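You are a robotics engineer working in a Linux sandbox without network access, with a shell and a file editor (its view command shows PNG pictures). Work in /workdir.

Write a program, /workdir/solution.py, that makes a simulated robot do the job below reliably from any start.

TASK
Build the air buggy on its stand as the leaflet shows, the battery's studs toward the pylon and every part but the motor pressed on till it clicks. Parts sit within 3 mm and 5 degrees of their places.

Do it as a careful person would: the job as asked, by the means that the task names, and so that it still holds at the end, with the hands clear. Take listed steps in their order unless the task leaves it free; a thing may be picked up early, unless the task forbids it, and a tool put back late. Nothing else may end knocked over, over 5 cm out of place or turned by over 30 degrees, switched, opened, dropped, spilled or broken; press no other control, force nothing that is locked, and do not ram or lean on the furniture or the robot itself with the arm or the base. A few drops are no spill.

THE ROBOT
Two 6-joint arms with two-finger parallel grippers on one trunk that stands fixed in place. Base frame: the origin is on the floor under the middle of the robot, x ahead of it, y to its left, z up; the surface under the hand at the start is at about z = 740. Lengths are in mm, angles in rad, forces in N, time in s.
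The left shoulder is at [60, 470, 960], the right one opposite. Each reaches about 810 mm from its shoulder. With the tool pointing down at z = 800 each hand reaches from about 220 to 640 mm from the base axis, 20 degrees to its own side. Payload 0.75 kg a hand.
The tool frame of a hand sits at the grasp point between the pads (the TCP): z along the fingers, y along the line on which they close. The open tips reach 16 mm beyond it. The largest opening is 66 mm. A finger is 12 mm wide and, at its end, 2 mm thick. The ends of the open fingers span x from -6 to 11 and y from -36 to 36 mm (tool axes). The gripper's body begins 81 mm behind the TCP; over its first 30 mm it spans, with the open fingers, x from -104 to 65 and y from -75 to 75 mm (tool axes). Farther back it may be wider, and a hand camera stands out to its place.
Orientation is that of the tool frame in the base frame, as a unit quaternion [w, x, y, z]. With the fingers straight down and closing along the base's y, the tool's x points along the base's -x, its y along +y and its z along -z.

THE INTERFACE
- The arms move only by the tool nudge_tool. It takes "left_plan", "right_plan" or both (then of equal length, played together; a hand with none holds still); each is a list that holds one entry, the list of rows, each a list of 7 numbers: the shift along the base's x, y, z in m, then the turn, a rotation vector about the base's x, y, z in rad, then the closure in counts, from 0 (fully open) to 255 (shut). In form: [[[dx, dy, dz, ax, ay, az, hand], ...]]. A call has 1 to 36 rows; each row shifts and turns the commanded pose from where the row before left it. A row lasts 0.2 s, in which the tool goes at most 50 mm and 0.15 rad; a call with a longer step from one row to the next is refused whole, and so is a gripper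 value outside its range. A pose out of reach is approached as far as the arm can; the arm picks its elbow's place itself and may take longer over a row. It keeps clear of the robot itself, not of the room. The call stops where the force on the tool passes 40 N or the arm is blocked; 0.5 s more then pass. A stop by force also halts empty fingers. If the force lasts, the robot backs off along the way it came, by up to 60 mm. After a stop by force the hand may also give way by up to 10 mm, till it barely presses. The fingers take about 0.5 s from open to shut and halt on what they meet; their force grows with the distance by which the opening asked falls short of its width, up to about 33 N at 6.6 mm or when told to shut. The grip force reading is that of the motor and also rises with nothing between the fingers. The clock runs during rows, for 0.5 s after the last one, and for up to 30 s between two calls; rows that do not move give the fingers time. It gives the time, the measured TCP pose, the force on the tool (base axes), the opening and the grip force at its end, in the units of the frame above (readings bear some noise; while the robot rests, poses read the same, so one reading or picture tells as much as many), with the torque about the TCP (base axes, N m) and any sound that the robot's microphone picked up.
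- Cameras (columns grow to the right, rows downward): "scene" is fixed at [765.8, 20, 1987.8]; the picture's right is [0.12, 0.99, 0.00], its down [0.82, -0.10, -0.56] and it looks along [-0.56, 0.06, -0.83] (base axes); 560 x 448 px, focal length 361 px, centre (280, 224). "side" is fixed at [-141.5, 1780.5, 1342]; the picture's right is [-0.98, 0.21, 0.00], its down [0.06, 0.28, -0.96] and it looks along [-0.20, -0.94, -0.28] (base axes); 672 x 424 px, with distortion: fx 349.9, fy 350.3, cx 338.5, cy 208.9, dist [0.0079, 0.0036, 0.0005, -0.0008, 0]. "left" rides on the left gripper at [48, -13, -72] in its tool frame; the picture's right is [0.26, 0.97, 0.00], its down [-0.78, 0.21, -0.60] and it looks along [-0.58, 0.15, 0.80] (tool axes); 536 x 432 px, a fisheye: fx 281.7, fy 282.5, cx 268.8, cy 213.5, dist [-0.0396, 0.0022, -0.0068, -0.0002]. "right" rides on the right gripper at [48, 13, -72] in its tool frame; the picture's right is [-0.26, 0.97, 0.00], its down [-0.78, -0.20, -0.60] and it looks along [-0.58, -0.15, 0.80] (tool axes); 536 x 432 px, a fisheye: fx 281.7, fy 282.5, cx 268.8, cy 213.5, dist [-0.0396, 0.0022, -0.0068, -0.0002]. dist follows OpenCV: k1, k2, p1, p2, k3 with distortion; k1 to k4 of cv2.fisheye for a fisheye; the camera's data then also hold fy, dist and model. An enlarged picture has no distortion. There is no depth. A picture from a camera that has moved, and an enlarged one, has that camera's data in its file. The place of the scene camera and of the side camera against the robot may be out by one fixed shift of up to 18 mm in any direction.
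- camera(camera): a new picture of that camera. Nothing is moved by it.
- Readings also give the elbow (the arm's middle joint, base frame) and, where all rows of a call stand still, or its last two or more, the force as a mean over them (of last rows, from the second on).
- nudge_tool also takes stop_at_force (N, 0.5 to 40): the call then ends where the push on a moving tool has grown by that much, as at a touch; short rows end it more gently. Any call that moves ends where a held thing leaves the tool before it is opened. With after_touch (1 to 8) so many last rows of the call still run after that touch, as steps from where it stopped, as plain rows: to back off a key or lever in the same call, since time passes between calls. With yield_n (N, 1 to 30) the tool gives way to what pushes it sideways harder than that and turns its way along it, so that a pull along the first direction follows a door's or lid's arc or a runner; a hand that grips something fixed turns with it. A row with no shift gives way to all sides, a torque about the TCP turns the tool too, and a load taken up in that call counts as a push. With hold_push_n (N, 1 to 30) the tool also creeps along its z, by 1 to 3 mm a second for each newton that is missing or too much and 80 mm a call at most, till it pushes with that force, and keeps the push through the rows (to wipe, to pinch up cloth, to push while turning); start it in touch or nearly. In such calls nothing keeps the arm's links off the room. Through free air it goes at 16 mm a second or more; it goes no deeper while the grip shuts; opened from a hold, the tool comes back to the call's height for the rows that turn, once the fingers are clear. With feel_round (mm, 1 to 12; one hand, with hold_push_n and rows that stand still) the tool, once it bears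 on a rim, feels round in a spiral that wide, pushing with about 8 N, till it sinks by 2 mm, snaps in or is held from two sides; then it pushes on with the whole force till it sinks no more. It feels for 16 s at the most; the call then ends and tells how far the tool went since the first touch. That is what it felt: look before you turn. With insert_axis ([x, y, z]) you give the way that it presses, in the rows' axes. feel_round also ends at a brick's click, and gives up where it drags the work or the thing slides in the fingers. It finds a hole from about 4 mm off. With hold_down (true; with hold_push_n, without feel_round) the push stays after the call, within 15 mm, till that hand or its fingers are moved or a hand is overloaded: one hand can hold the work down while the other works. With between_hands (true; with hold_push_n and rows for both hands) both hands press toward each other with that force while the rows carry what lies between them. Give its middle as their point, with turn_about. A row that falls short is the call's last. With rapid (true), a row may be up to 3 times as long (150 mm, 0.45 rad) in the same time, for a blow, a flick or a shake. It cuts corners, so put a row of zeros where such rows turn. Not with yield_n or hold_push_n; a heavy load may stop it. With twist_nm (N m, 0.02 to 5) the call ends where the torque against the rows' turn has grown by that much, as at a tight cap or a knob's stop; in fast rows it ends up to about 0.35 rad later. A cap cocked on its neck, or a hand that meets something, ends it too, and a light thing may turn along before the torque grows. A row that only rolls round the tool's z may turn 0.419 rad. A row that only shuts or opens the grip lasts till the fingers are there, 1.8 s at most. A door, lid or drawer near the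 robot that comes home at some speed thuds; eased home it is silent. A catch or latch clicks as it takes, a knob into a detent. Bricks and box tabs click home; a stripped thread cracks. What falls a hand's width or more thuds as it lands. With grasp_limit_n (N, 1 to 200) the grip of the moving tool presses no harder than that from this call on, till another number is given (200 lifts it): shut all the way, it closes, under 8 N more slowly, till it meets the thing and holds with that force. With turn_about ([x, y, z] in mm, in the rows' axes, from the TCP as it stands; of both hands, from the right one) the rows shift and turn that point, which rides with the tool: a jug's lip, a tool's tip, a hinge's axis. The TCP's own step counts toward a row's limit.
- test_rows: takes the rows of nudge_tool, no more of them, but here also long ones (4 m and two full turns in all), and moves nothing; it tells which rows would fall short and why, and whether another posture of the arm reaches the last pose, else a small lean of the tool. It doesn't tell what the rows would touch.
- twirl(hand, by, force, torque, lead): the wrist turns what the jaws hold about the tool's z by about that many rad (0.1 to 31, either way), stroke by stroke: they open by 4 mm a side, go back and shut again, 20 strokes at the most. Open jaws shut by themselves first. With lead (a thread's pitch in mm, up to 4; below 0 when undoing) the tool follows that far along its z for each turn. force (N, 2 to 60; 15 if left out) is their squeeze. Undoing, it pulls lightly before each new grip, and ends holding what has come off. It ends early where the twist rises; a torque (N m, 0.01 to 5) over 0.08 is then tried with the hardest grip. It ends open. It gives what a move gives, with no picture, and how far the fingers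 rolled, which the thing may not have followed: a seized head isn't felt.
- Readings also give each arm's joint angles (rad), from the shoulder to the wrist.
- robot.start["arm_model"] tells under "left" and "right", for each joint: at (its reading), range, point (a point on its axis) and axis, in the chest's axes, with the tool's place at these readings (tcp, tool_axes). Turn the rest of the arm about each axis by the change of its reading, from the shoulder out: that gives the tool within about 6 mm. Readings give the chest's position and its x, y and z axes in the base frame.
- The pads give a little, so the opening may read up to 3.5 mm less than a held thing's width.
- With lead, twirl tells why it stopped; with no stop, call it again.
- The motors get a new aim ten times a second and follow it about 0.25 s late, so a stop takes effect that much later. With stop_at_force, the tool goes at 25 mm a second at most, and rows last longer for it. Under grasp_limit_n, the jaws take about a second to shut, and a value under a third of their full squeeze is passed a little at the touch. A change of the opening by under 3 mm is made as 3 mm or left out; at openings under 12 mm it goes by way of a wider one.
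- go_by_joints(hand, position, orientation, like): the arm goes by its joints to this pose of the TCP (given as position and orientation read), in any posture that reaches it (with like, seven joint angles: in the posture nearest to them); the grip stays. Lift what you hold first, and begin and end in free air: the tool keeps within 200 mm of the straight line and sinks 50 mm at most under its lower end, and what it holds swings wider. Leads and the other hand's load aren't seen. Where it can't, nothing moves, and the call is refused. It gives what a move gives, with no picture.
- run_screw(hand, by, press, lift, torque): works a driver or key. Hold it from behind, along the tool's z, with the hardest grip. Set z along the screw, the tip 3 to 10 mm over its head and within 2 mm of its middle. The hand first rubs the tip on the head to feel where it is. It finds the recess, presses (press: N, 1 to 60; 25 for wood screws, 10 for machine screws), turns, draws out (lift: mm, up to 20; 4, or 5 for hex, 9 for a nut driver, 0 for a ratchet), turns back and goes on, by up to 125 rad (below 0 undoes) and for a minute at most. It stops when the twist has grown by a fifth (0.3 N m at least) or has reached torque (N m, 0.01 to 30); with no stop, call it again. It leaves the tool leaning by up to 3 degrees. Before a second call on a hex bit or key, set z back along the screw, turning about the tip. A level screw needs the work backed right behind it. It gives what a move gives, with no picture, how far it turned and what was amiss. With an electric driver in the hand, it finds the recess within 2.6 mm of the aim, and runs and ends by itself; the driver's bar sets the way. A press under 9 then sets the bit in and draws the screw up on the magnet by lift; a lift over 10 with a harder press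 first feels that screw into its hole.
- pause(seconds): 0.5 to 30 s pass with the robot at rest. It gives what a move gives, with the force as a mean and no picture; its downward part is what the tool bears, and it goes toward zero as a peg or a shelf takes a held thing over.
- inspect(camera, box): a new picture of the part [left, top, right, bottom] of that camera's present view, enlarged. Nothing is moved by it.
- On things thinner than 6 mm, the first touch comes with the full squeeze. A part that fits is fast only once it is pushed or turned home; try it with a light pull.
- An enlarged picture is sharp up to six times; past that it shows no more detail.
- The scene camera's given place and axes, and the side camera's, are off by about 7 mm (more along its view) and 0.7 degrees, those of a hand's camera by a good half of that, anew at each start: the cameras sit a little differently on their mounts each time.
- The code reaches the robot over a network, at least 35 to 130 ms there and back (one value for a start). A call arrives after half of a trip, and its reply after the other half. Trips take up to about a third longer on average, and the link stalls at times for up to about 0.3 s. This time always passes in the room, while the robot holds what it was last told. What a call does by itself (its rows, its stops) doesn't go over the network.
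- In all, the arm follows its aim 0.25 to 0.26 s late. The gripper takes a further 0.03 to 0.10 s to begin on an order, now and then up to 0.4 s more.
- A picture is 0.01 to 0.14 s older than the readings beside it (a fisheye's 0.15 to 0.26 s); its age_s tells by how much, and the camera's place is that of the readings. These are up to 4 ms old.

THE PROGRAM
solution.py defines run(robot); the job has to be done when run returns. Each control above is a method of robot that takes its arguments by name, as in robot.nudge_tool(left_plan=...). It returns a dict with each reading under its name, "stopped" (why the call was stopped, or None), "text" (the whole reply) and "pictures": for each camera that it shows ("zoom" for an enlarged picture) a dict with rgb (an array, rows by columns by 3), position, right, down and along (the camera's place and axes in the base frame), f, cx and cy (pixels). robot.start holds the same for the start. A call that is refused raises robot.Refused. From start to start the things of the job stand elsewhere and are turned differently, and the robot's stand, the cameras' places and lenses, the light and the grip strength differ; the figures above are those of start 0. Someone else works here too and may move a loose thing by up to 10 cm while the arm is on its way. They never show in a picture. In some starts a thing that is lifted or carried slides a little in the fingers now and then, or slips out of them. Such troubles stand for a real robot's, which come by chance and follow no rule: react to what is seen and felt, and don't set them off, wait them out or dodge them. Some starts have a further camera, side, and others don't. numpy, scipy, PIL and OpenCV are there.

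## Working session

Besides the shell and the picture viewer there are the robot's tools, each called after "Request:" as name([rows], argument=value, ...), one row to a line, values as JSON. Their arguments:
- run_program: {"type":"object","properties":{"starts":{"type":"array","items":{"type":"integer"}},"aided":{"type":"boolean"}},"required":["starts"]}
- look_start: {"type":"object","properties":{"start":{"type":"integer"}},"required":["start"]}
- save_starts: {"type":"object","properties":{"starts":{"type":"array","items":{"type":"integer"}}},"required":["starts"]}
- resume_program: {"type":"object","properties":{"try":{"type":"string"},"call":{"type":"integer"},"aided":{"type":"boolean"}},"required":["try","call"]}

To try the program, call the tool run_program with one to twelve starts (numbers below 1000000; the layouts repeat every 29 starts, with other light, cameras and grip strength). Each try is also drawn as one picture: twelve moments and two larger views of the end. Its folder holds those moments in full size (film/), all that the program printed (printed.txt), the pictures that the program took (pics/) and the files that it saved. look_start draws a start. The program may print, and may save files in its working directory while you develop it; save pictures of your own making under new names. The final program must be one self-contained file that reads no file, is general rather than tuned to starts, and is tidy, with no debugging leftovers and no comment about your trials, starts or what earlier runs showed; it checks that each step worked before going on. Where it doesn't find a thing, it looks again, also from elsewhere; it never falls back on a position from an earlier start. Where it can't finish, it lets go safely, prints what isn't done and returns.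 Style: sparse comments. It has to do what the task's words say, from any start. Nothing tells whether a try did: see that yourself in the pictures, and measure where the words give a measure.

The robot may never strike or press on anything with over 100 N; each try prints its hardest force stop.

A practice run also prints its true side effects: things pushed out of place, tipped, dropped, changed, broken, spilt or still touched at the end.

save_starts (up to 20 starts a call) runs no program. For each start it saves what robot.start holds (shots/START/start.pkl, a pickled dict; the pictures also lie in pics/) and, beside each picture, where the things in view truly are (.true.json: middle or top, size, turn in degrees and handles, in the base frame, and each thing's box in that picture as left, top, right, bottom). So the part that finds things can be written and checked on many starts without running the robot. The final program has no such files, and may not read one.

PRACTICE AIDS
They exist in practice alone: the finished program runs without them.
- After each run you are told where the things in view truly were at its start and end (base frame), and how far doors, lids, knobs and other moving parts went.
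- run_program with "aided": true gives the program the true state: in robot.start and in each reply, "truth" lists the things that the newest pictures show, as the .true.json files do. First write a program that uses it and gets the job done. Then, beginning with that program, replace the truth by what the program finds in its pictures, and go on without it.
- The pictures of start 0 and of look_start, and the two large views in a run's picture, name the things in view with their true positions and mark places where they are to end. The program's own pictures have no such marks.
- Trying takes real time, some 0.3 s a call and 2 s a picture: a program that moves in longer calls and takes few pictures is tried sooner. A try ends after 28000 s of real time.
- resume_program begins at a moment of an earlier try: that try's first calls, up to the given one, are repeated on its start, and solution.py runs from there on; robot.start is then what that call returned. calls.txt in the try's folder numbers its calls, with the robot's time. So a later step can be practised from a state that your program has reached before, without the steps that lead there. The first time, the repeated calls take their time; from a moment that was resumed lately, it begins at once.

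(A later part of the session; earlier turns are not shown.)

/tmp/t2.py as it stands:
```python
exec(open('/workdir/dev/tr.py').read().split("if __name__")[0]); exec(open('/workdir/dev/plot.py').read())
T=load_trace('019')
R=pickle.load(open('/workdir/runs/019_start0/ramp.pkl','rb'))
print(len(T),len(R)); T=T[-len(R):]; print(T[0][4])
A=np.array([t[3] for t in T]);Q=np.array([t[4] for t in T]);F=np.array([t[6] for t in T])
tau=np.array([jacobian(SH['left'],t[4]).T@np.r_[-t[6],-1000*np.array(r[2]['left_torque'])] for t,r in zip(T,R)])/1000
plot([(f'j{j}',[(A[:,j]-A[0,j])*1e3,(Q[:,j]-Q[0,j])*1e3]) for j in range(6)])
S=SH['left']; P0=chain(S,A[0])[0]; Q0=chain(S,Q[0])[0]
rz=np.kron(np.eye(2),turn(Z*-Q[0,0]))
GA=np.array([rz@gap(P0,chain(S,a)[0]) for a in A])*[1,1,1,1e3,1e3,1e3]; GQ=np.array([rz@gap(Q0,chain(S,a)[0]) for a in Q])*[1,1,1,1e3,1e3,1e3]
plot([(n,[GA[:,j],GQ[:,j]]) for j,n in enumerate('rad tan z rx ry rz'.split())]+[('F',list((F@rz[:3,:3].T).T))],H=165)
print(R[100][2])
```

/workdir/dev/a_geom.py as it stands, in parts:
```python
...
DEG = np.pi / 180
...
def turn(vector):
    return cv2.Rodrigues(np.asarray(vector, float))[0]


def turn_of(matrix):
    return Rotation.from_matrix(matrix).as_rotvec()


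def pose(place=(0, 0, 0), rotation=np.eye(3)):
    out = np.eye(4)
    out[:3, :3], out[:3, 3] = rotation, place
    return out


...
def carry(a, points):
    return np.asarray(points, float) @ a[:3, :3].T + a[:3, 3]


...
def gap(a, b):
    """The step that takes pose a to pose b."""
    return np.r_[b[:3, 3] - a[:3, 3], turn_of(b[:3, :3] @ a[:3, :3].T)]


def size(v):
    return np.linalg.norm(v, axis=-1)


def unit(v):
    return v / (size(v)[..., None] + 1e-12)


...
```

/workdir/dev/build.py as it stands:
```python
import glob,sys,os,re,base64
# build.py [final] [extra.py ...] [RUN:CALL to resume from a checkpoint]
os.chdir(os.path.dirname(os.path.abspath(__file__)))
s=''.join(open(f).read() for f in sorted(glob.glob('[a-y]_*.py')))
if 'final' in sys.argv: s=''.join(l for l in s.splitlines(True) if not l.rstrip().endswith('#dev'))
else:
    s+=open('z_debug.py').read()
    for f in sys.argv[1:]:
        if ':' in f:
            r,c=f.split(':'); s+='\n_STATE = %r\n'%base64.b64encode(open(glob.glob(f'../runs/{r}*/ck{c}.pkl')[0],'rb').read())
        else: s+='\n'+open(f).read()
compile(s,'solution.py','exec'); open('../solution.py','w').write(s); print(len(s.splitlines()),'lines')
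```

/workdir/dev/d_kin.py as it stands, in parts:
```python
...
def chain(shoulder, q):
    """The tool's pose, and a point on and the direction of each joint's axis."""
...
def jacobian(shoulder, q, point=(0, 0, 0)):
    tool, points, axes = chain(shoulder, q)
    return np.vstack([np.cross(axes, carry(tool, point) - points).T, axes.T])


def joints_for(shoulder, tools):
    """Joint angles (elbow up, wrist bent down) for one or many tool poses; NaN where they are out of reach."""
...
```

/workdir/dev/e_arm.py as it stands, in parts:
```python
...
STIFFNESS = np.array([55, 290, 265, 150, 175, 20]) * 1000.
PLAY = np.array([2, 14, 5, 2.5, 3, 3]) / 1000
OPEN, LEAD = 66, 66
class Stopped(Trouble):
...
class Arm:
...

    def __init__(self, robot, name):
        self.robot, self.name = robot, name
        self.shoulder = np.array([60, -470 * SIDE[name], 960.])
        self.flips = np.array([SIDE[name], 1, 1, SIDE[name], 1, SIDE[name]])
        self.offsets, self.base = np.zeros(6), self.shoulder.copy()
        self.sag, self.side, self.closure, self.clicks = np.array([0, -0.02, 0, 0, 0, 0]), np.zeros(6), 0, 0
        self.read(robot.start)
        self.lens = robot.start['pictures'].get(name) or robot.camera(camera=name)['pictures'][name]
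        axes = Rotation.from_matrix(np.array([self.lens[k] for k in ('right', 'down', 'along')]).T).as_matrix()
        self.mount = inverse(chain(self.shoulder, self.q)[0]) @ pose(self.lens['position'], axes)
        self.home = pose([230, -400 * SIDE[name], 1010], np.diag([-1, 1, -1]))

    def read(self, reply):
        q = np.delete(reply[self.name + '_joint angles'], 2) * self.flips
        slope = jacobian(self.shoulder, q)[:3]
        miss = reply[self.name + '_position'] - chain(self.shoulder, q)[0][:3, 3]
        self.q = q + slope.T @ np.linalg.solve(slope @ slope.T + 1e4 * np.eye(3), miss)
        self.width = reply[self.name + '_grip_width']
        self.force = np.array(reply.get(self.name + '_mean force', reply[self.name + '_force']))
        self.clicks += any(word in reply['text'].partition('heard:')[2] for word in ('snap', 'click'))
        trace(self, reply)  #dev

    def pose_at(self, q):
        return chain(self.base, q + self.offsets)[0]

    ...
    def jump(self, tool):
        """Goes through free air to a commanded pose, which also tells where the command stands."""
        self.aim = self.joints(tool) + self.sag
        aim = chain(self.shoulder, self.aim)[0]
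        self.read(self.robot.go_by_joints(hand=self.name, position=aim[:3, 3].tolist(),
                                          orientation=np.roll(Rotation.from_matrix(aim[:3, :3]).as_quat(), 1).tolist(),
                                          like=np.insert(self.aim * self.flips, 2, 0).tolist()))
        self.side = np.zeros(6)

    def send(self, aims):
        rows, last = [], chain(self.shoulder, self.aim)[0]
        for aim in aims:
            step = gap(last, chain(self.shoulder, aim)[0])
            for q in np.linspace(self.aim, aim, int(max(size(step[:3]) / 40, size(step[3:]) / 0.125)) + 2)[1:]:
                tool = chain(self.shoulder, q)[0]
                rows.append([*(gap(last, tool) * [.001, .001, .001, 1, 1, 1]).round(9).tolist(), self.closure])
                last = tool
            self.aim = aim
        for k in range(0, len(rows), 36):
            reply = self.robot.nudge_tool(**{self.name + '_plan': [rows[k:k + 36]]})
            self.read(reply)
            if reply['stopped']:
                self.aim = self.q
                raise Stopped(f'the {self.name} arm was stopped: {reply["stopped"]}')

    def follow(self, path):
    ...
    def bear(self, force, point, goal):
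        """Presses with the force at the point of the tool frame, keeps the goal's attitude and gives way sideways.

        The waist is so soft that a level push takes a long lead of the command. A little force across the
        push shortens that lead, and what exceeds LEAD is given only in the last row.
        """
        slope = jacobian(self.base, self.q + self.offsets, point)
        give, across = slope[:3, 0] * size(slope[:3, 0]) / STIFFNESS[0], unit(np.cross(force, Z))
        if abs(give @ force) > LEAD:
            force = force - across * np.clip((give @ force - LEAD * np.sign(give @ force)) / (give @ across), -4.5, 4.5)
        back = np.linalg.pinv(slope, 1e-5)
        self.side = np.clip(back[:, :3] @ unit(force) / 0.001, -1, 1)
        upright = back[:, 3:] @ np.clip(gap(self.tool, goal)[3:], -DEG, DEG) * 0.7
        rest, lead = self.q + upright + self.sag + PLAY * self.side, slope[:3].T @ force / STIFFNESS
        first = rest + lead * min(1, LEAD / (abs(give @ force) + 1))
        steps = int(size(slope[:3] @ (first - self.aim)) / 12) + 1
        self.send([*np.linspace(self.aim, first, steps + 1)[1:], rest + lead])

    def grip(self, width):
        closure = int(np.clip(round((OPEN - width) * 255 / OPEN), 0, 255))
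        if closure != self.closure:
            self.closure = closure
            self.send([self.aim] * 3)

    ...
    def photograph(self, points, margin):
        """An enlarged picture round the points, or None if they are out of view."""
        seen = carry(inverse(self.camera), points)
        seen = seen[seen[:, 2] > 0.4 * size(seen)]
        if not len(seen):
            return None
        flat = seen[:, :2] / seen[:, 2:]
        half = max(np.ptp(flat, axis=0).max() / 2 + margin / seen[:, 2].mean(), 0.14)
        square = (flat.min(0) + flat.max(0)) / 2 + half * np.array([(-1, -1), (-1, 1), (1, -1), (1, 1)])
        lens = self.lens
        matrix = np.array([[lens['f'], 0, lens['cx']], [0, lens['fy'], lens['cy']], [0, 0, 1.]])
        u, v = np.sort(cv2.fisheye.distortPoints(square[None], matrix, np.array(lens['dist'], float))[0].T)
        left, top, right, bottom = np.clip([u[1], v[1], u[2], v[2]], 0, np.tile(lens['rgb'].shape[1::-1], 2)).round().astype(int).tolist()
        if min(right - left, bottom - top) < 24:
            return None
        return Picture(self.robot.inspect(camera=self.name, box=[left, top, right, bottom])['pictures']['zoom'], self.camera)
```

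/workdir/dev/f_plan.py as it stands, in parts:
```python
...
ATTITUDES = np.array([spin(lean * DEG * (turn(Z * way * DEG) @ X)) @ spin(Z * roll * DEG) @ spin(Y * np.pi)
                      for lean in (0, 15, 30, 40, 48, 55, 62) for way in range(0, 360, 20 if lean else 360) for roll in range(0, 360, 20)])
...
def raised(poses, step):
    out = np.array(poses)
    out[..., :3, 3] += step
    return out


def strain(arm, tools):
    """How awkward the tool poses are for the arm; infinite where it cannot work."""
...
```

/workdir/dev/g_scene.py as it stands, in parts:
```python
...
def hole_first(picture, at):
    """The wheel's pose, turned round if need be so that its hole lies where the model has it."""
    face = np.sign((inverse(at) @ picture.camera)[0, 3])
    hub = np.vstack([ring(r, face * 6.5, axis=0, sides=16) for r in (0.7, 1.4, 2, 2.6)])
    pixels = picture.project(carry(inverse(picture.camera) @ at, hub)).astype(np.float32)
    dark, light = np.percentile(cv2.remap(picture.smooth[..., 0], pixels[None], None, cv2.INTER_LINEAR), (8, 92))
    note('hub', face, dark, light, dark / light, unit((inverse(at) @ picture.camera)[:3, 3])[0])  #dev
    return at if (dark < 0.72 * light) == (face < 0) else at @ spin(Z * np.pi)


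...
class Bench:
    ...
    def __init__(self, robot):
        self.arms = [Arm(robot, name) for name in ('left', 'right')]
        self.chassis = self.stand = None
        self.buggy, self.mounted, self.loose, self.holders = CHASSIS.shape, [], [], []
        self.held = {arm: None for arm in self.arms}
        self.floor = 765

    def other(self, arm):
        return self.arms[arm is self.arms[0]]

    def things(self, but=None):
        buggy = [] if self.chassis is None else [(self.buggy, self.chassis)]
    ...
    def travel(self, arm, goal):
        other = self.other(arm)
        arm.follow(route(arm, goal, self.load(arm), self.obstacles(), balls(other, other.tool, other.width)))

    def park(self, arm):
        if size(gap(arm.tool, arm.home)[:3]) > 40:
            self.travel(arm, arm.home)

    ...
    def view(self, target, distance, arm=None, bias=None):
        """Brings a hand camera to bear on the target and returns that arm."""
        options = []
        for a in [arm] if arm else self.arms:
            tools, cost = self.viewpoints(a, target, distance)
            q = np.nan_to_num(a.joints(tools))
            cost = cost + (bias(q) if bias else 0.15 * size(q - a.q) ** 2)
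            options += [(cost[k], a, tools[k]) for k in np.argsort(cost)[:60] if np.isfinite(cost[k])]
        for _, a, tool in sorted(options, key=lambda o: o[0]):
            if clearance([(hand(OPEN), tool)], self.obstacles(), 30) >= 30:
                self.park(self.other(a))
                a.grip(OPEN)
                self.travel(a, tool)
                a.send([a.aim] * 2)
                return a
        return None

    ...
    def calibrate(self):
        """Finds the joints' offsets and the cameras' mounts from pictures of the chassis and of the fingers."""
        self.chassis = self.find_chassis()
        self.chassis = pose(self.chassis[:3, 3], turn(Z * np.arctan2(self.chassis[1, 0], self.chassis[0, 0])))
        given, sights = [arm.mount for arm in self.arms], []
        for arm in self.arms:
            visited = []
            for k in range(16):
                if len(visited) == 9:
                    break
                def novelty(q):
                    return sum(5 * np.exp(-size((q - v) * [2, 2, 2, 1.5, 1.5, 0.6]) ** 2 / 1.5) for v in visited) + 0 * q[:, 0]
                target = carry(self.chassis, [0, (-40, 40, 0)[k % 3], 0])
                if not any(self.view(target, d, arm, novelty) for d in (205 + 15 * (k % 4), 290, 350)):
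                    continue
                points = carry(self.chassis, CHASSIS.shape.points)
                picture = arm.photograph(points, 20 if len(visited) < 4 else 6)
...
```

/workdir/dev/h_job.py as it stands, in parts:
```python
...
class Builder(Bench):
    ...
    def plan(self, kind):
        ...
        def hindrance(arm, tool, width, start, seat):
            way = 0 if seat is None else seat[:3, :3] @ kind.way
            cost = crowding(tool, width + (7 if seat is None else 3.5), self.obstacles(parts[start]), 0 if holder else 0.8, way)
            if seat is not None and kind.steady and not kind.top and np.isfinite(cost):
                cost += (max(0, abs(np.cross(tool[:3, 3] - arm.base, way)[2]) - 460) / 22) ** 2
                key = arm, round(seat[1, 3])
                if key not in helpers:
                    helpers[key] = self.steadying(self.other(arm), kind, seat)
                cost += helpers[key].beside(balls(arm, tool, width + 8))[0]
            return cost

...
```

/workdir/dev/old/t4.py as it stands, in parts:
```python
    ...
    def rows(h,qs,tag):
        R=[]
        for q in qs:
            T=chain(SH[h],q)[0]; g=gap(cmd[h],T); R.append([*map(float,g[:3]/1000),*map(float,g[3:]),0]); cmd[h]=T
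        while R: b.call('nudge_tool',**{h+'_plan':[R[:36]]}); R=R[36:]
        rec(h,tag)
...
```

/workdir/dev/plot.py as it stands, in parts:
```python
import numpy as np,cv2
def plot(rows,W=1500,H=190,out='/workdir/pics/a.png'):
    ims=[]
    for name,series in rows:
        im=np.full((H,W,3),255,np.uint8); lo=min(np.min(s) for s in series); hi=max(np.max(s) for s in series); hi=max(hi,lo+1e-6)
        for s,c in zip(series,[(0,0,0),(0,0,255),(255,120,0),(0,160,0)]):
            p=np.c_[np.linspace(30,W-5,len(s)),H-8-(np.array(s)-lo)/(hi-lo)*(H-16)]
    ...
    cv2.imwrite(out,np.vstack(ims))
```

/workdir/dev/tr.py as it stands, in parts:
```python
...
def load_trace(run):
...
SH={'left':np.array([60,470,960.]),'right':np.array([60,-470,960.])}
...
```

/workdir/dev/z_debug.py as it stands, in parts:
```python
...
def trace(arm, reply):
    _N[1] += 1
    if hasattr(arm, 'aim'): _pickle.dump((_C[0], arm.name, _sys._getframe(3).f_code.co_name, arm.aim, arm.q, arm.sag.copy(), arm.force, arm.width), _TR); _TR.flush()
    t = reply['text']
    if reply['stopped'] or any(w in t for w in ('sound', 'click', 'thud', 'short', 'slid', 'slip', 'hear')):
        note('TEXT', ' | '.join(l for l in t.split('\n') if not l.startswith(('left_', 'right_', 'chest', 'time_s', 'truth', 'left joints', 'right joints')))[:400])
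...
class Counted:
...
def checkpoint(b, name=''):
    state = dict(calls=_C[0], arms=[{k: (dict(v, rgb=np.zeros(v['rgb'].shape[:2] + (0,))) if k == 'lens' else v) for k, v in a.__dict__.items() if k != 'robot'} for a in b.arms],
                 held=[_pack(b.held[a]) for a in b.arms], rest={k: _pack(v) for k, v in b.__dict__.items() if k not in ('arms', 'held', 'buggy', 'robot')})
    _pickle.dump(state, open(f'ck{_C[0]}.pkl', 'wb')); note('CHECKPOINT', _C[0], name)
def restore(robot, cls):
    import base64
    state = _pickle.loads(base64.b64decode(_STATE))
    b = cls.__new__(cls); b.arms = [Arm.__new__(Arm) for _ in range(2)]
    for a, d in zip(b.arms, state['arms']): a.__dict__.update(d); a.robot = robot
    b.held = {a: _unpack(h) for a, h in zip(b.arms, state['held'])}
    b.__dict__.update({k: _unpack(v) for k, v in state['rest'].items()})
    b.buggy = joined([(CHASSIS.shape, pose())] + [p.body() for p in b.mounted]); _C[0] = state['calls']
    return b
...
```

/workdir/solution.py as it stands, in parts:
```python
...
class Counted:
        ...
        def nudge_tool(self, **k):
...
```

View /workdir/pics/a.png

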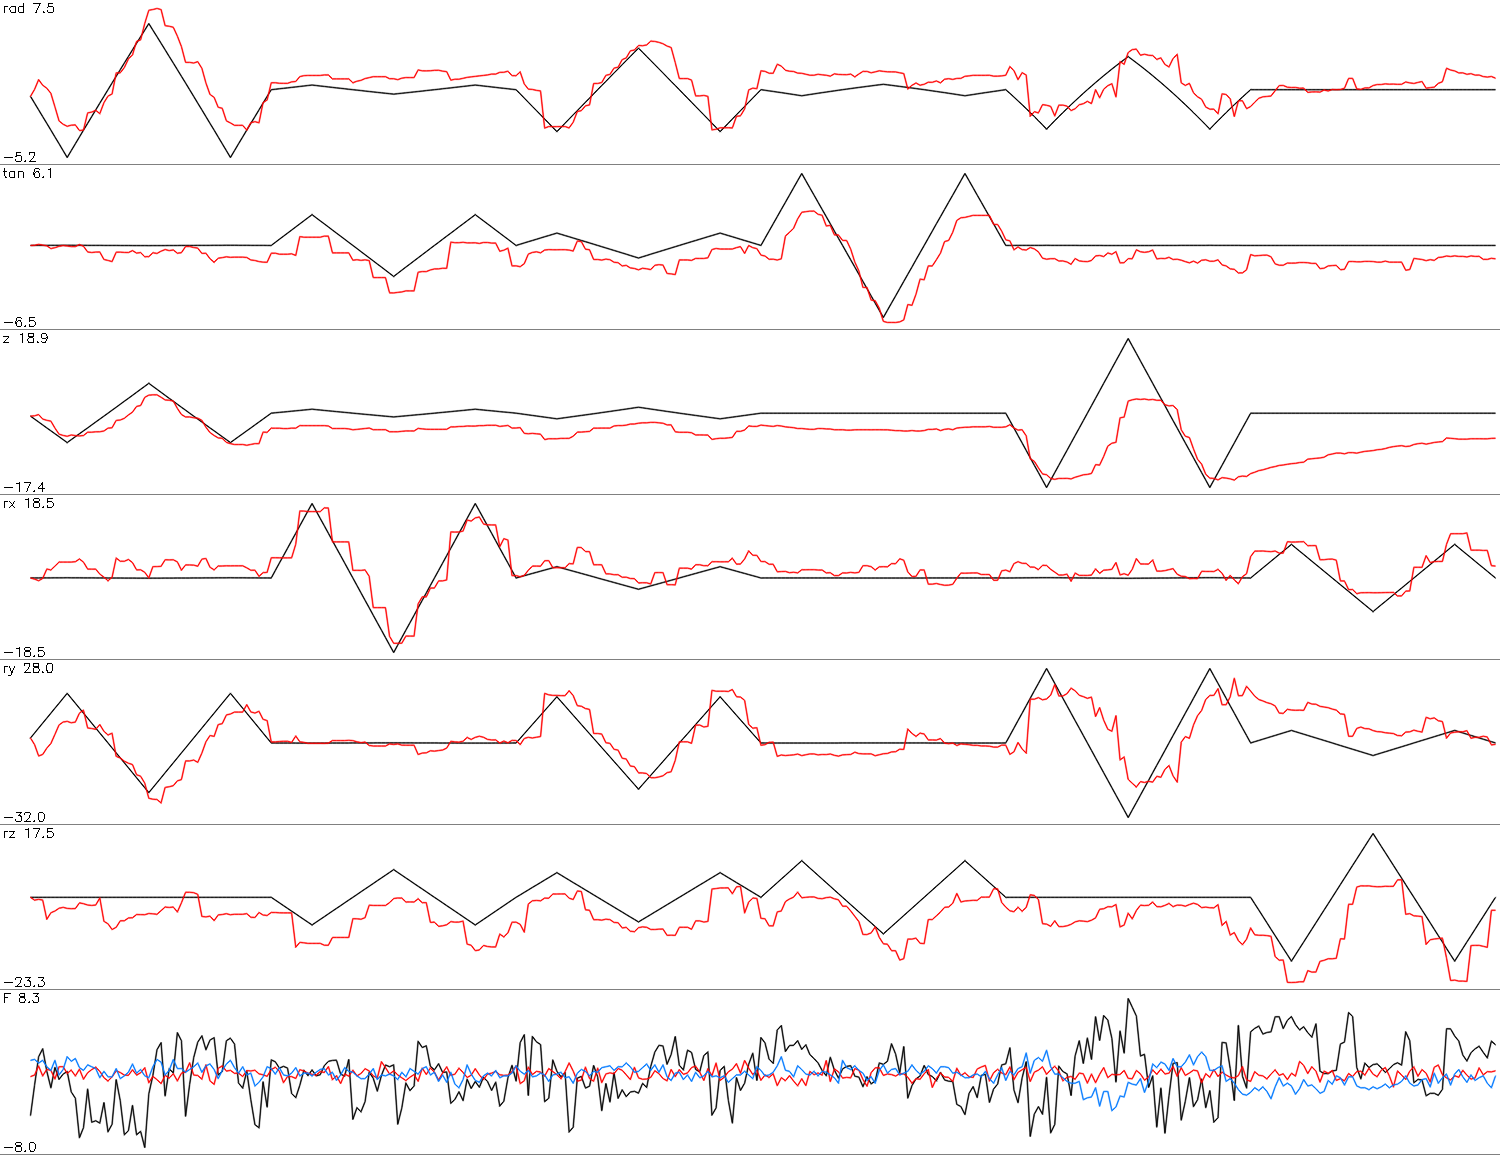

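```bash
cd /workdir && cat >> /tmp/t2.py <<'EOF'
def quat(q):
    v=np.roll(Rotation.from_matrix(chain(S,q)[0][:3,:3]).as_quat(),1); return v*np.sign(v[2])
qa=np.array([quat(a) for a in A]); qq=np.array([quat(a) for a in Q])
sl=np.r_[60:120,300:360]
for i in sl[:0]: print(i,(qa[i]*1e3).round(1),(qq[i]*1e3).round(1))
def pred(f):
    out=[]
    for a in A:
        t=chain(S,a)[0]; out.append(joints_for(S,f(t)))
    return np.array(out)
def score(f):
    P=pred(f)-A; D=Q-A; m=np.r_[0:60,180:360]; m2=np.r_[0:120,180:360]
    return [round(np.corrcoef(np.diff(P[mm,j]),np.diff(D[mm,j]))[0,1],2) for j,mm in ((3,m),(4,m2),(5,np.r_[0:300]))]
for st in (0.001,0.002,0.0025,0.004,0.005,0.01):
    print('quat',st,score(lambda t:pose(t[:3,3],Rotation.from_quat((Rotation.from_matrix(t[:3,:3]).as_quat()/st).round()*st).as_matrix())))
for st in (0.005,0.01,0.02,0.5*DEG,DEG):
    print('rotvec',st,score(lambda t:pose(t[:3,3],turn((turn_of(t[:3,:3])/st).round()*st))))
    print('euler',st,score(lambda t:pose(t[:3,3],Rotation.from_euler('xyz',(Rotation.from_matrix(t[:3,:3]).as_euler('xyz')/st).round()*st).as_matrix())))
    print('mat',st,score(lambda t:pose(t[:3,3],Rotation.from_matrix((t[:3,:3]/st).round()*st).as_matrix())))
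for st in (0.5,1,2): print('pos',st,score(lambda t:pose((t[:3,3]/st).round()*st,t[:3,:3])))
for i in range(300,360): print(i,((A[i]-A[0])*1e3).round(0)[5],((Q[i]-Q[0])*1e3).round(1),R[i][2]['left_orientation'])
EOF
python /tmp/t2.py | tail -86
```

```text
[-1.05  0.74  1.24  0.37  0.79  0.12]
{'left_position': [402.1, -28.1, 843.8], 'left_orientation': [0.237, 0.619, 0.747, 0.048], 'left_force': [0.0, -1.3, -0.8], 'left_torque': [-0.07, 0.01, 0.02], 'left_grip_width': 65.9, 'left_grasp_force': 0.0, 'left_joint angles': [1.052, 0.747, 0.0, 1.232, -0.367, 0.773, -0.119], 'left_elbow': [183.1, 254.7, 1139.9], "left joints allow a turn about the tool's z of": [2.967, -3.142]}
quat 0.001 [np.float64(-0.05), np.float64(0.02), np.float64(0.03)]
quat 0.002 [np.float64(0.06), np.float64(0.02), np.float64(0.04)]
quat 0.0025 [np.float64(-0.12), np.float64(0.01), np.float64(-0.05)]
quat 0.004 [np.float64(-0.01), np.float64(0.1), np.float64(-0.06)]
quat 0.005 [np.float64(-0.04), np.float64(-0.05), np.float64(-0.04)]
quat 0.01 [np.float64(-0.01), np.float64(-0.01), np.float64(-0.0)]
rotvec 0.005 [np.float64(0.01), np.float64(-0.06), np.float64(0.0)]
euler 0.005 [np.float64(-0.03), np.float64(0.03), np.float64(-0.12)]
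mat 0.005 [np.float64(0.08), np.float64(-0.12), np.float64(0.04)]
rotvec 0.01 [np.float64(0.15), np.float64(0.08), np.float64(0.06)]
euler 0.01 [np.float64(0.09), np.float64(-0.09), np.float64(0.09)]
mat 0.01 [np.float64(0.04), np.float64(0.11), np.float64(0.02)]
rotvec 0.02 [np.float64(0.01), np.float64(-0.09), np.float64(0.05)]
euler 0.02 [np.float64(-0.02), np.float64(0.09), np.float64(0.06)]
mat 0.02 [np.float64(0.04), np.float64(-0.06), np.float64(0.02)]
rotvec 0.008726646259971648 [np.float64(-0.03), np.float64(-0.12), np.float64(-0.07)]
euler 0.008726646259971648 [np.float64(-0.04), np.float64(-0.01), np.float64(0.01)]
mat 0.008726646259971648 [np.float64(-0.0), np.float64(-0.13), np.float64(0.05)]
rotvec 0.017453292519943295 [np.float64(0.11), np.float64(0.04), np.float64(0.01)]
euler 0.017453292519943295 [np.float64(0.08), np.float64(0.23), np.float64(0.0)]
mat 0.017453292519943295 [np.float64(0.02), np.float64(0.05), np.float64(0.04)]
pos 0.5 [np.float64(0.01), np.float64(0.15), np.float64(-0.03)]
pos 1 [np.float64(0.03), np.float64(-0.05), np.float64(0.07)]
pos 2 [np.float64(-0.02), np.float64(-0.03), np.float64(-0.0)]
300 2.0 [-2.4 26.3 -3.8  7.1 -6.9  3. ] [0.229, 0.622, 0.746, 0.054]
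301 4.0 [-2.4 26.2 -4.5  7.2 -7.4  3. ] [0.229, 0.622, 0.746, 0.054]
302 6.0 [-2.3 26.  -4.8  7.2 -7.5  3. ] [0.229, 0.622, 0.746, 0.054]
303 8.0 [-2.3 25.3 -4.4  7.2 -8.   3. ] [0.23, 0.622, 0.746, 0.055]
304 10.0 [-2.5 24.7 -4.2  7.1 -8.   3. ] [0.23, 0.622, 0.746, 0.055]
305 12.0 [ -2.8  24.6  -4.4   5.1 -10.2   9. ] [0.23, 0.624, 0.744, 0.054]
306 14.0 [ -2.7  24.   -3.7   5.1 -13.5   9. ] [0.232, 0.624, 0.744, 0.054]
307 16.0 [ -2.7  23.9  -3.7   5.1 -13.4   9. ] [0.232, 0.624, 0.744, 0.053]
308 18.0 [ -2.4  23.   -2.6   5.2 -13.8  16. ] [0.232, 0.627, 0.742, 0.054]
309 20.0 [ -2.4  22.6  -2.3   5.2 -14.   16. ] [0.232, 0.627, 0.742, 0.054]
310 18.0 [ -2.4  22.4  -2.3   5.2 -13.9  16. ] [0.232, 0.627, 0.742, 0.054]
311 16.0 [ -2.4  21.9  -2.    5.2 -13.6  16. ] [0.232, 0.627, 0.742, 0.054]
312 14.0 [ -2.4  21.8  -2.    5.2 -13.6  16. ] [0.232, 0.627, 0.742, 0.054]
313 12.0 [-2.5 21.4 -5.1  3.  -6.4 16. ] [0.23, 0.626, 0.743, 0.055]
314 10.0 [-2.6 21.  -4.5  3.1 -7.3 16. ] [0.231, 0.626, 0.743, 0.054]
315 8.0 [-2.6 20.8 -4.5  3.1 -7.3 16. ] [0.231, 0.626, 0.743, 0.054]
316 6.0 [-2.7 20.4 -4.5  0.1 -7.2 14. ] [0.23, 0.625, 0.744, 0.053]
317 4.0 [-2.6 20.7 -5.6  0.  -6.6 14. ] [0.23, 0.624, 0.745, 0.053]
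318 2.0 [-2.4 19.5 -5.2  0.1 -5.9 14. ] [0.231, 0.624, 0.745, 0.052]
319 0.0 [-2.3 19.3 -5.5  0.1 -6.1 14. ] [0.231, 0.624, 0.745, 0.052]
320 -2.0 [-2.2 18.7 -5.1 -0.1 -6.3 14. ] [0.231, 0.624, 0.745, 0.052]
321 -4.0 [-2.  18.6 -5.4 -4.  -6.4 10. ] [0.23, 0.623, 0.746, 0.051]
322 -6.0 [-1.9 19.1 -5.7 -4.  -6.8 10. ] [0.23, 0.623, 0.746, 0.051]
323 -8.0 [ -1.3  18.7  -3.9   1.1 -13.8  -5. ] [0.234, 0.618, 0.749, 0.05]
324 -10.0 [ -1.3  18.7  -3.9   1.1 -13.8  -5. ] [0.234, 0.618, 0.749, 0.05]
325 -12.0 [-1.7 18.1 -3.3  1.  -9.2 -9. ] [0.233, 0.616, 0.751, 0.05]
326 -14.0 [-1.9 17.9 -3.9  1.  -7.9 -9. ] [0.233, 0.616, 0.751, 0.05]
327 -16.0 [-1.8 17.7 -4.2  1.1 -8.  -9. ] [0.233, 0.616, 0.751, 0.05]
328 -18.0 [-1.8 17.6 -4.2  1.1 -8.  -9. ] [0.233, 0.616, 0.751, 0.05]
329 -20.0 [-1.8 17.7 -4.6  1.1 -8.4 -9. ] [0.233, 0.616, 0.751, 0.05]
330 -18.0 [-1.9 17.5 -4.8  1.1 -8.4 -9. ] [0.233, 0.616, 0.751, 0.05]
331 -16.0 [-1.9 17.3 -4.8  1.1 -8.3 -9. ] [0.233, 0.616, 0.751, 0.05]
332 -14.0 [-1.7 17.  -4.9  1.2 -8.3 -9. ] [0.234, 0.616, 0.751, 0.05]
333 -12.0 [-1.9 16.4 -4.7  1.1 -8.  -9. ] [0.234, 0.616, 0.751, 0.05]
334 -10.0 [-1.9 16.1 -4.7  1.1 -7.9 -9. ] [0.234, 0.616, 0.751, 0.05]
335 -8.0 [ -1.9  15.7  -4.3   1.1  -8.1 -11. ] [0.234, 0.616, 0.751, 0.05]
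336 -6.0 [ -1.9  15.5  -4.3   1.1  -8.  -11. ] [0.234, 0.616, 0.751, 0.05]
337 -4.0 [-2.2 15.6 -4.  -2.  -9.9  0. ] [0.233, 0.618, 0.749, 0.049]
338 -2.0 [-2.1 15.3 -3.8 -2.  -9.7  0. ] [0.233, 0.618, 0.749, 0.049]
339 0.0 [-2.2 15.2 -4.2  5.  -7.9 -2. ] [0.234, 0.618, 0.748, 0.052]
340 2.0 [-2.3 15.  -4.3  5.  -7.9 -2. ] [0.235, 0.619, 0.748, 0.051]
341 4.0 [-2.4 14.9 -4.5  5.  -8.1 -2. ] [0.235, 0.619, 0.748, 0.051]
342 6.0 [-2.4 15.1 -5.2  2.9 -4.1  9. ] [0.233, 0.622, 0.745, 0.053]
343 8.0 [-1.9 14.7 -5.4  1.  -4.2  9. ] [0.233, 0.622, 0.745, 0.053]
344 10.0 [-2.1 14.8 -6.3  1.  -2.9  9. ] [0.233, 0.622, 0.745, 0.053]
345 12.0 [-1.7 15.2 -7.2  1.2 -3.6  9. ] [0.233, 0.622, 0.745, 0.053]
346 14.0 [-1.6 15.4 -7.9  1.2 -3.4  9. ] [0.233, 0.622, 0.745, 0.053]
347 16.0 [ -2.   14.2  -5.9   7.  -11.4   9. ] [0.237, 0.623, 0.744, 0.052]
348 18.0 [ -2.1  13.9  -5.3   6.9 -11.4  16. ] [0.236, 0.626, 0.741, 0.053]
349 20.0 [ -2.   13.9  -5.1   6.9 -11.3  16. ] [0.236, 0.626, 0.741, 0.053]
350 18.0 [ -2.   13.5  -4.    7.  -11.9  16. ] [0.236, 0.626, 0.741, 0.053]
351 16.0 [ -2.   13.5  -4.    7.  -11.9  16. ] [0.236, 0.626, 0.741, 0.053]
352 14.0 [ -2.2  13.3  -3.7   7.2 -11.5  16. ] [0.236, 0.626, 0.741, 0.053]
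353 12.0 [ -2.1  13.3  -3.8   7.2 -11.6   5. ] [0.236, 0.622, 0.745, 0.052]
354 10.0 [ -2.1  13.1  -3.5   7.2 -11.3   5. ] [0.236, 0.622, 0.745, 0.052]
355 8.0 [ -2.1  13.1  -3.5   7.2 -11.3   5. ] [0.236, 0.622, 0.745, 0.052]
356 6.0 [ -2.5  12.8  -3.1   7.  -11.    5. ] [0.236, 0.622, 0.745, 0.052]
357 4.0 [ -2.5  12.4  -2.4   7.2 -11.7   5. ] [0.236, 0.622, 0.745, 0.052]
358 2.0 [ -2.6  12.4  -2.4   8.2 -11.8  -7. ] [0.237, 0.618, 0.748, 0.051]
359 0.0 [ -2.6  11.9  -1.7   8.1 -11.8  -7. ] [0.237, 0.618, 0.748, 0.051]
```

```bash
cd /workdir && cat > dev/x_ramp.txt <<'EOF'
def run(robot):
    robot = Counted(robot)
    b = restore(robot, Builder)
    arm = b.arms[0]
    b.park(b.arms[1])
    tools = raised(ATTITUDES, carry(b.chassis, [-30, -58, 60]))
    b.travel(arm, tools[strain(arm, tools).argmin()])
    base = chain(arm.shoulder, arm.aim)[0]
    R = turn(Z * arm.q[0])
    for k in range(40): arm.send([arm.aim] * 2)
    for j, amp, st in ((0, 10, .4), (1, 10, .4), (2, 12, 1.5)):
        for v in [*range(1, amp + 1), *range(amp - 1, -amp - 1, -1), *range(-amp + 1, amp + 1), *range(amp - 1, -1, -1)]:
            arm.send([joints_for(arm.shoulder, raised(base, R[:, j] * v * st))] * 2)
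    a0 = arm.aim
    for k in range(60):
        d = np.eye(6)[5] * (0.03 if k < 30 else 0.1)
        arm.send([a0 + d, a0, a0])
EOF
cd dev && python build.py 014:133 x_ramp.txt
```

```text
1528 lines
```

Request:
resume_program(try="014_start0", call=133)

```text
start 0: the program ran to its end; ended at 644 s after 295 calls; force stops 0; side effects: none; picture: runs/020_start0/film.png
truly, at the start (base frame, mm): buggy motor middle [450.0, -130.0, 780.0], turned 0.0 degrees; buggy wheel middle [335.0, 277.0, 786.0], turned -90.0 degrees; buggy wheel middle [335.0, 201.0, 786.0], turned -90.0 degrees; buggy wheel middle [397.0, 277.0, 786.0], turned -90.0 degrees; buggy wheel middle [397.0, 201.0, 786.0], turned -90.0 degrees; motor pylon middle [520.0, -140.0, 791.0], turned -90.0 degrees; motor clamp middle [450.0, -215.0, 773.0], turned -90.0 degrees; buggy propeller middle [520.0, -220.0, 785.0], turned -90.0 degrees; purple block battery middle [375.0, -145.0, 774.0], turned -90.0 degrees; buggy cab middle [500.0, 240.0, 788.0], turned -90.0 degrees; roof beacon middle [385.0, -225.0, 783.0], turned -90.0 degrees; buggy switch middle [315.0, -140.0, 780.0], turned -90.0 degrees; buggy bumper middle [320.0, -215.0, 772.0], turned 0.0 degrees; front right axle middle [398.0, -33.0, 787.0], turned to 0.0 degrees (shut 0.0, open 360.0); buggy chassis middle [430.0, 18.0, 795.0], turned -90.0 degrees; rear right axle middle [398.0, 83.0, 787.0], turned to 0.0 degrees (shut 0.0, open 360.0)
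truly, at the end (base frame, mm): buggy motor middle [450.0, -130.0, 780.0], turned 0.0 degrees; buggy wheel middle [335.0, 277.0, 786.0], turned -90.0 degrees; buggy wheel middle [335.0, 201.0, 786.0], turned -90.0 degrees; buggy wheel middle [397.0, 277.0, 786.0], turned -90.0 degrees; buggy wheel middle [397.0, 201.0, 786.0], turned -90.0 degrees; motor pylon middle [520.0, -140.0, 791.0], turned -90.0 degrees; motor clamp middle [450.0, -215.0, 773.0], turned -90.0 degrees; buggy propeller middle [520.0, -220.0, 785.0], turned -90.0 degrees; purple block battery middle [375.0, -145.0, 774.0], turned -90.0 degrees; buggy cab middle [500.0, 240.0, 788.0], turned -90.0 degrees; buggy switch middle [315.0, -140.0, 780.0], turned -90.0 degrees; buggy bumper middle [320.0, -215.0, 772.0], turned 0.0 degrees; front right axle middle [398.0, -33.0, 787.0], turned to 0.0 degrees (shut 0.0, open 360.0); buggy chassis middle [430.0, 18.0, 795.0], turned -90.0 degrees; air buggy board middle [425.0, 25.0, 768.0], turned -90.0 degrees; air buggy leaflet middle [712.0, 101.0, 873.0], turned -94.0 degrees
truly, parts that move: front right axle turns from 0 (shut) to 360 (open) degrees: 0 at the start, 0 to 0 on the way, 0 at the end; rear right axle turns from 0 (shut) to 360 (open) degrees: 0 at the start, 0 to 0 on the way, 0 at the end; front left axle turns from 0 (shut) to 360 (open) degrees: -0 at the start, -0 to -0 on the way, -0 at the end
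```

```bash
cd /workdir && cat > /tmp/t3.py <<'EOF'
exec(open('/workdir/dev/tr.py').read().split("if __name__")[0]); exec(open('/workdir/dev/plot.py').read())
T=load_trace(sys.argv[1])[3:]
A=np.array([t[3] for t in T]);Q=np.array([t[4] for t in T]);F=np.array([t[6] for t in T])
S=SH['left']; P0=chain(S,A[0])[0]; Q0=chain(S,Q[0])[0]
rz=np.kron(np.eye(2),turn(Z*-Q[0,0]))
GA=np.array([rz@gap(P0,chain(S,a)[0]) for a in A])*[1,1,1,1e3,1e3,1e3]; GQ=np.array([rz@gap(Q0,chain(S,a)[0]) for a in Q])*[1,1,1,1e3,1e3,1e3]
plot([(n,[GA[:,j],GQ[:,j]]) for j,n in enumerate('rad tan z rx ry rz'.split())]+[(f'j{j}',[(A[:,j]-A[0,j])*1e3,(Q[:,j]-Q[0,j])*1e3]) for j in (2,3,4,5)],H=120)
EOF
python /tmp/t3.py 020
```

```text
(no output)
```

View /workdir/pics/a.png

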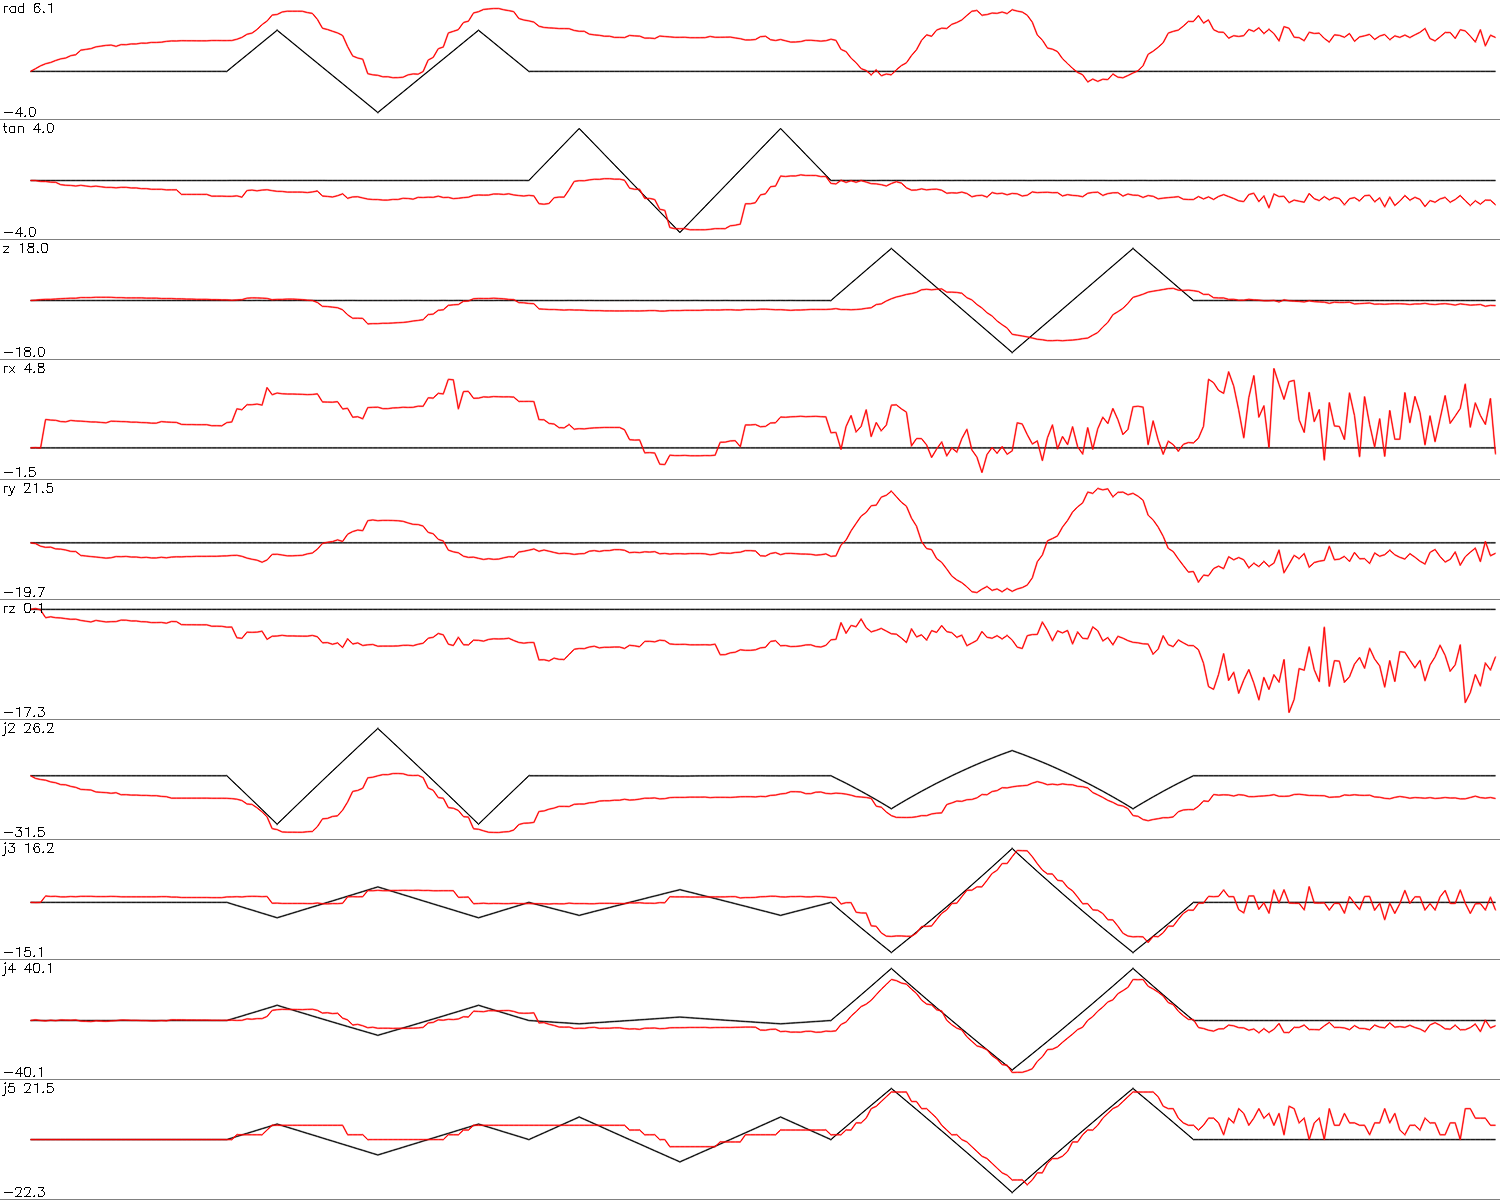

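```bash
cd /workdir
cat > dev/x_keys.txt <<'EOF'
def run(robot):
    r = robot.inspect(camera='left', box=[100, 100, 200, 200])
    print(list(r), r['text'][:600], {k: v for k, v in r['pictures']['zoom'].items() if k != 'rgb'})
    r = robot.test_rows(left_plan=[[[0, 0, 0, 0, 0, 0, 0]]])
    print(list(r), r['text'][:600])
    r = robot.test_rows(left_plan=[[[-.04, -.03, -.25, 0, 0, 0, 0]]])
    print(list(r), r['text'][:600])
    r = robot.pause(seconds=0.5)
    print(list(r))
EOF
cd dev && python build.py x_keys.txt
```

```text
1518 lines
```

Request:
resume_program(try="014_start0", call=133)

```text
start 0: the program ran to its end; ended at 338 s after 4 calls; force stops 0; side effects: none; picture: runs/021_start0/film.png
truly, at the start (base frame, mm): buggy motor middle [450.0, -130.0, 780.0], turned 0.0 degrees; buggy wheel middle [335.0, 277.0, 786.0], turned -90.0 degrees; buggy wheel middle [335.0, 201.0, 786.0], turned -90.0 degrees; buggy wheel middle [397.0, 277.0, 786.0], turned -90.0 degrees; buggy wheel middle [397.0, 201.0, 786.0], turned -90.0 degrees; motor pylon middle [520.0, -140.0, 791.0], turned -90.0 degrees; motor clamp middle [450.0, -215.0, 773.0], turned -90.0 degrees; buggy propeller middle [520.0, -220.0, 785.0], turned -90.0 degrees; purple block battery middle [375.0, -145.0, 774.0], turned -90.0 degrees; buggy cab middle [500.0, 240.0, 788.0], turned -90.0 degrees; roof beacon middle [385.0, -225.0, 783.0], turned -90.0 degrees; buggy switch middle [315.0, -140.0, 780.0], turned -90.0 degrees; buggy bumper middle [320.0, -215.0, 772.0], turned 0.0 degrees; front right axle middle [398.0, -33.0, 787.0], turned to 0.0 degrees (shut 0.0, open 360.0); buggy chassis middle [430.0, 18.0, 795.0], turned -90.0 degrees; rear right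 axle middle [398.0, 83.0, 787.0], turned to 0.0 degrees (shut 0.0, open 360.0)
truly, at the end (base frame, mm): buggy motor middle [450.0, -130.0, 780.0], turned 0.0 degrees; buggy wheel middle [335.0, 277.0, 786.0], turned -90.0 degrees; buggy wheel middle [335.0, 201.0, 786.0], turned -90.0 degrees; buggy wheel middle [397.0, 277.0, 786.0], turned -90.0 degrees; buggy wheel middle [397.0, 201.0, 786.0], turned -90.0 degrees; motor pylon middle [520.0, -140.0, 791.0], turned -90.0 degrees; motor clamp middle [450.0, -215.0, 773.0], turned -90.0 degrees; buggy propeller middle [520.0, -220.0, 785.0], turned -90.0 degrees; purple block battery middle [375.0, -145.0, 774.0], turned -90.0 degrees; buggy cab middle [500.0, 240.0, 788.0], turned -90.0 degrees; roof beacon middle [385.0, -225.0, 783.0], turned -90.0 degrees; buggy switch middle [315.0, -140.0, 780.0], turned -90.0 degrees; buggy bumper middle [320.0, -215.0, 772.0], turned 0.0 degrees; front left axle middle [462.0, -33.0, 787.0], turned to -0.0 degrees (shut 0.0, open 360.0); front right axle middle [398.0, -33.0, 787.0], turned to 0.0 degrees (shut 0.0, open 360.0); buggy chassis middle [430.0, 18.0, 795.0], turned -90.0 degrees
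truly, parts that move: front right axle turns from 0 (shut) to 360 (open) degrees: 0 at the start, 0 to 0 on the way, 0 at the end; rear right axle turns from 0 (shut) to 360 (open) degrees: 0 at the start, 0 to 0 on the way, 0 at the end; front left axle turns from 0 (shut) to 360 (open) degrees: -0 at the start, -0 to -0 on the way, -0 at the end
['stopped', 'text', '3.77 times; it has an f, cx and cy of its own', 'pictures'] 3.77 times; it has an f, cx and cy of its own {'position': array([ 175.1,  389.4, 1084.3]), 'right': array([-0.28,  0.96, -0.01]), 'down': array([0.78, 0.23, 0.59]), 'along': array([ 0.57,  0.16, -0.81]), 'f': 1061.9, 'cx': 801.5, 'cy': 562.5, 'age_s': 0.168}
['stopped', 'text', 'every row is in reach', 'pictures'] every row is in reach
['stopped', 'text', 'left hand would fall short', 'pictures'] left hand would fall short: row 1 (row 1: the arm would meet the robot's body; short by 69.0 mm and 0.0 rad; no clear posture reaches the last pose from here)
['stopped', 'text', 'time_s', 'left_position', 'left_orientation', 'left_force', 'left_mean force', 'left_torque', 'left_grip_width', 'left_grasp_force', 'left_joint angles', 'left_elbow', 'right_position', 'right_orientation', 'right_force', 'right_mean force', 'right_torque', 'right_grip_width', 'right_grasp_force', 'right_joint angles', 'right_elbow', 'chest position', 'chest axes', 'pictures']
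```

```bash
cd /workdir/dev && python - <<'EOF'
import re
s=open('e_arm.py').read()
s=s.replace('''    def __init__(self, robot, name):
        self.robot, self.name = robot, name
''','''    def __init__(self, robot, name):
        self.robot, self.name, self.partner, self.lost = robot, name, None, True
''')
s=s.replace('''        self.clicks += any(word in reply['text'].partition('heard:')[2] for word in ('snap', 'click'))
        trace(self, reply)  #dev
''','''
    def call(self, control, **arguments):
        """Calls the robot. A stop or a row that falls short leaves it unsure where the commands stand."""
        reply = getattr(self.robot, control)(**arguments)
        for arm in (self, self.partner):
            arm.read(reply)
        self.clicks += any(word in reply['text'].partition('heard:')[2] for word in ('snap', 'click'))
        trace(self, reply)  #dev
        if reply['stopped']:
            for arm in (self, self.partner):
                arm.aim, arm.lost = arm.q, True
            raise Stopped(f'the {self.name} arm was stopped: {reply["stopped"]}')
        if 'out of reach' in reply['text']:
            self.aim, self.lost = self.q + self.sag, True
            raise Stopped(f'the {self.name} arm fell short')
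''')
s=s.replace('''        self.read(self.robot.go_by_joints(hand=self.name, position=aim[:3, 3].tolist(),
                                          orientation=np.roll(Rotation.from_matrix(aim[:3, :3]).as_quat(), 1).tolist(),
                                          like=np.insert(self.aim * self.flips, 2, 0).tolist()))
        self.side = np.zeros(6)
''','''        self.call('go_by_joints', hand=self.name, position=aim[:3, 3].tolist(), like=np.insert(self.aim * self.flips, 2, 0).tolist(),
                  orientation=np.roll(Rotation.from_matrix(aim[:3, :3]).as_quat(), 1).tolist())
        self.side, self.lost = np.zeros(6), False
''')
s=s.replace('''            reply = self.robot.nudge_tool(**{self.name + '_plan': [rows[k:k + 36]]})
            self.read(reply)
            if reply['stopped']:
                self.aim = self.q
                raise Stopped(f'the {self.name} arm was stopped: {reply["stopped"]}')
''','''            self.call('nudge_tool', **{self.name + '_plan': [rows[k:k + 36]]})
''')
a=s.index('        The waist is so soft'); b=s.index('    def grip(')
s=s[:a]+'''        The waist is so soft that a level push takes a long lead of the command. A little force across the
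        push shortens that lead, and what exceeds LEAD is given only for a moment.
        """
        slope = jacobian(self.base, self.q + self.offsets, point)
        give, across = slope[:3, 0] * size(slope[:3, 0]) / STIFFNESS[0], unit(np.cross(force, Z))
        if abs(give @ force) > LEAD:
            force = force - across * np.clip((give @ force - LEAD * np.sign(give @ force)) / (give @ across), -6.5, 6.5)
        back = np.linalg.pinv(slope, 1e-5)
        self.side = np.clip(back[:, :3] @ unit(force) / 0.001, -1, 1)
        upright = back[:, 3:] @ np.clip(gap(self.tool, goal)[3:], -DEG, DEG) * 0.7
        rest, lead = self.q + upright + self.sag + PLAY * self.side, slope[:3].T @ force / STIFFNESS
        share = next((s for s in np.arange(1, 0, -0.02) if size(gap(self.tool, self.pose_at(rest + s * lead))[:3]) < LEAD + 4), 0)
        held = rest + share * lead
        steps = int(size(slope[:3] @ (held - self.aim)) / 12) + 1
        self.send([*np.linspace(self.aim, held, steps + 1)[1:], *[rest + lead] * (2 if share < 1 else 0), held])

'''+s[b:]
s=s.replace('''        """An enlarged picture round the points, or None if they are out of view."""
''','''        """An enlarged picture round the points, or None if they are out of view."""
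        self.send([self.aim])
''')
open('e_arm.py','w').write(s)
s=open('g_scene.py').read()
s=s.replace('''        self.chassis = self.stand = None
''','''        for arm in self.arms:
            arm.partner = self.arms[arm is self.arms[0]]
        self.chassis = self.stand = None
''')
s=s.replace('''    def other(self, arm):
        return self.arms[arm is self.arms[0]]

''','')
s=s.replace('''        other = self.other(arm)
''','''        other = arm.partner
        if arm.lost:
            arm.jump(arm.tool)
''')
s=s.replace("self.other(a)","a.partner").replace("                a.send([a.aim] * 2)\n","                a.send([a.aim])\n")
s=s.replace("dark < 0.72 * light","dark < 0.82 * light")
open('g_scene.py','w').write(s)
s=open('h_job.py').read()
s=s.replace("self.other(arm)","arm.partner")
open('h_job.py','w').write(s)
s=open('z_debug.py').read()
s=s.replace("if k != 'robot'}","if k not in ('robot', 'partner')}").replace("a.__dict__.update(d); a.robot = robot","a.lost = False; a.__dict__.update(d); a.robot = robot; a.partner = b.arms[a is b.arms[0]]")
s=s.replace("_sys._getframe(3)","_sys._getframe(3)")
open('z_debug.py','w').write(s)
EOF
grep -n "other(" *.py; python build.py 018:241
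```

```text
1521 lines
```

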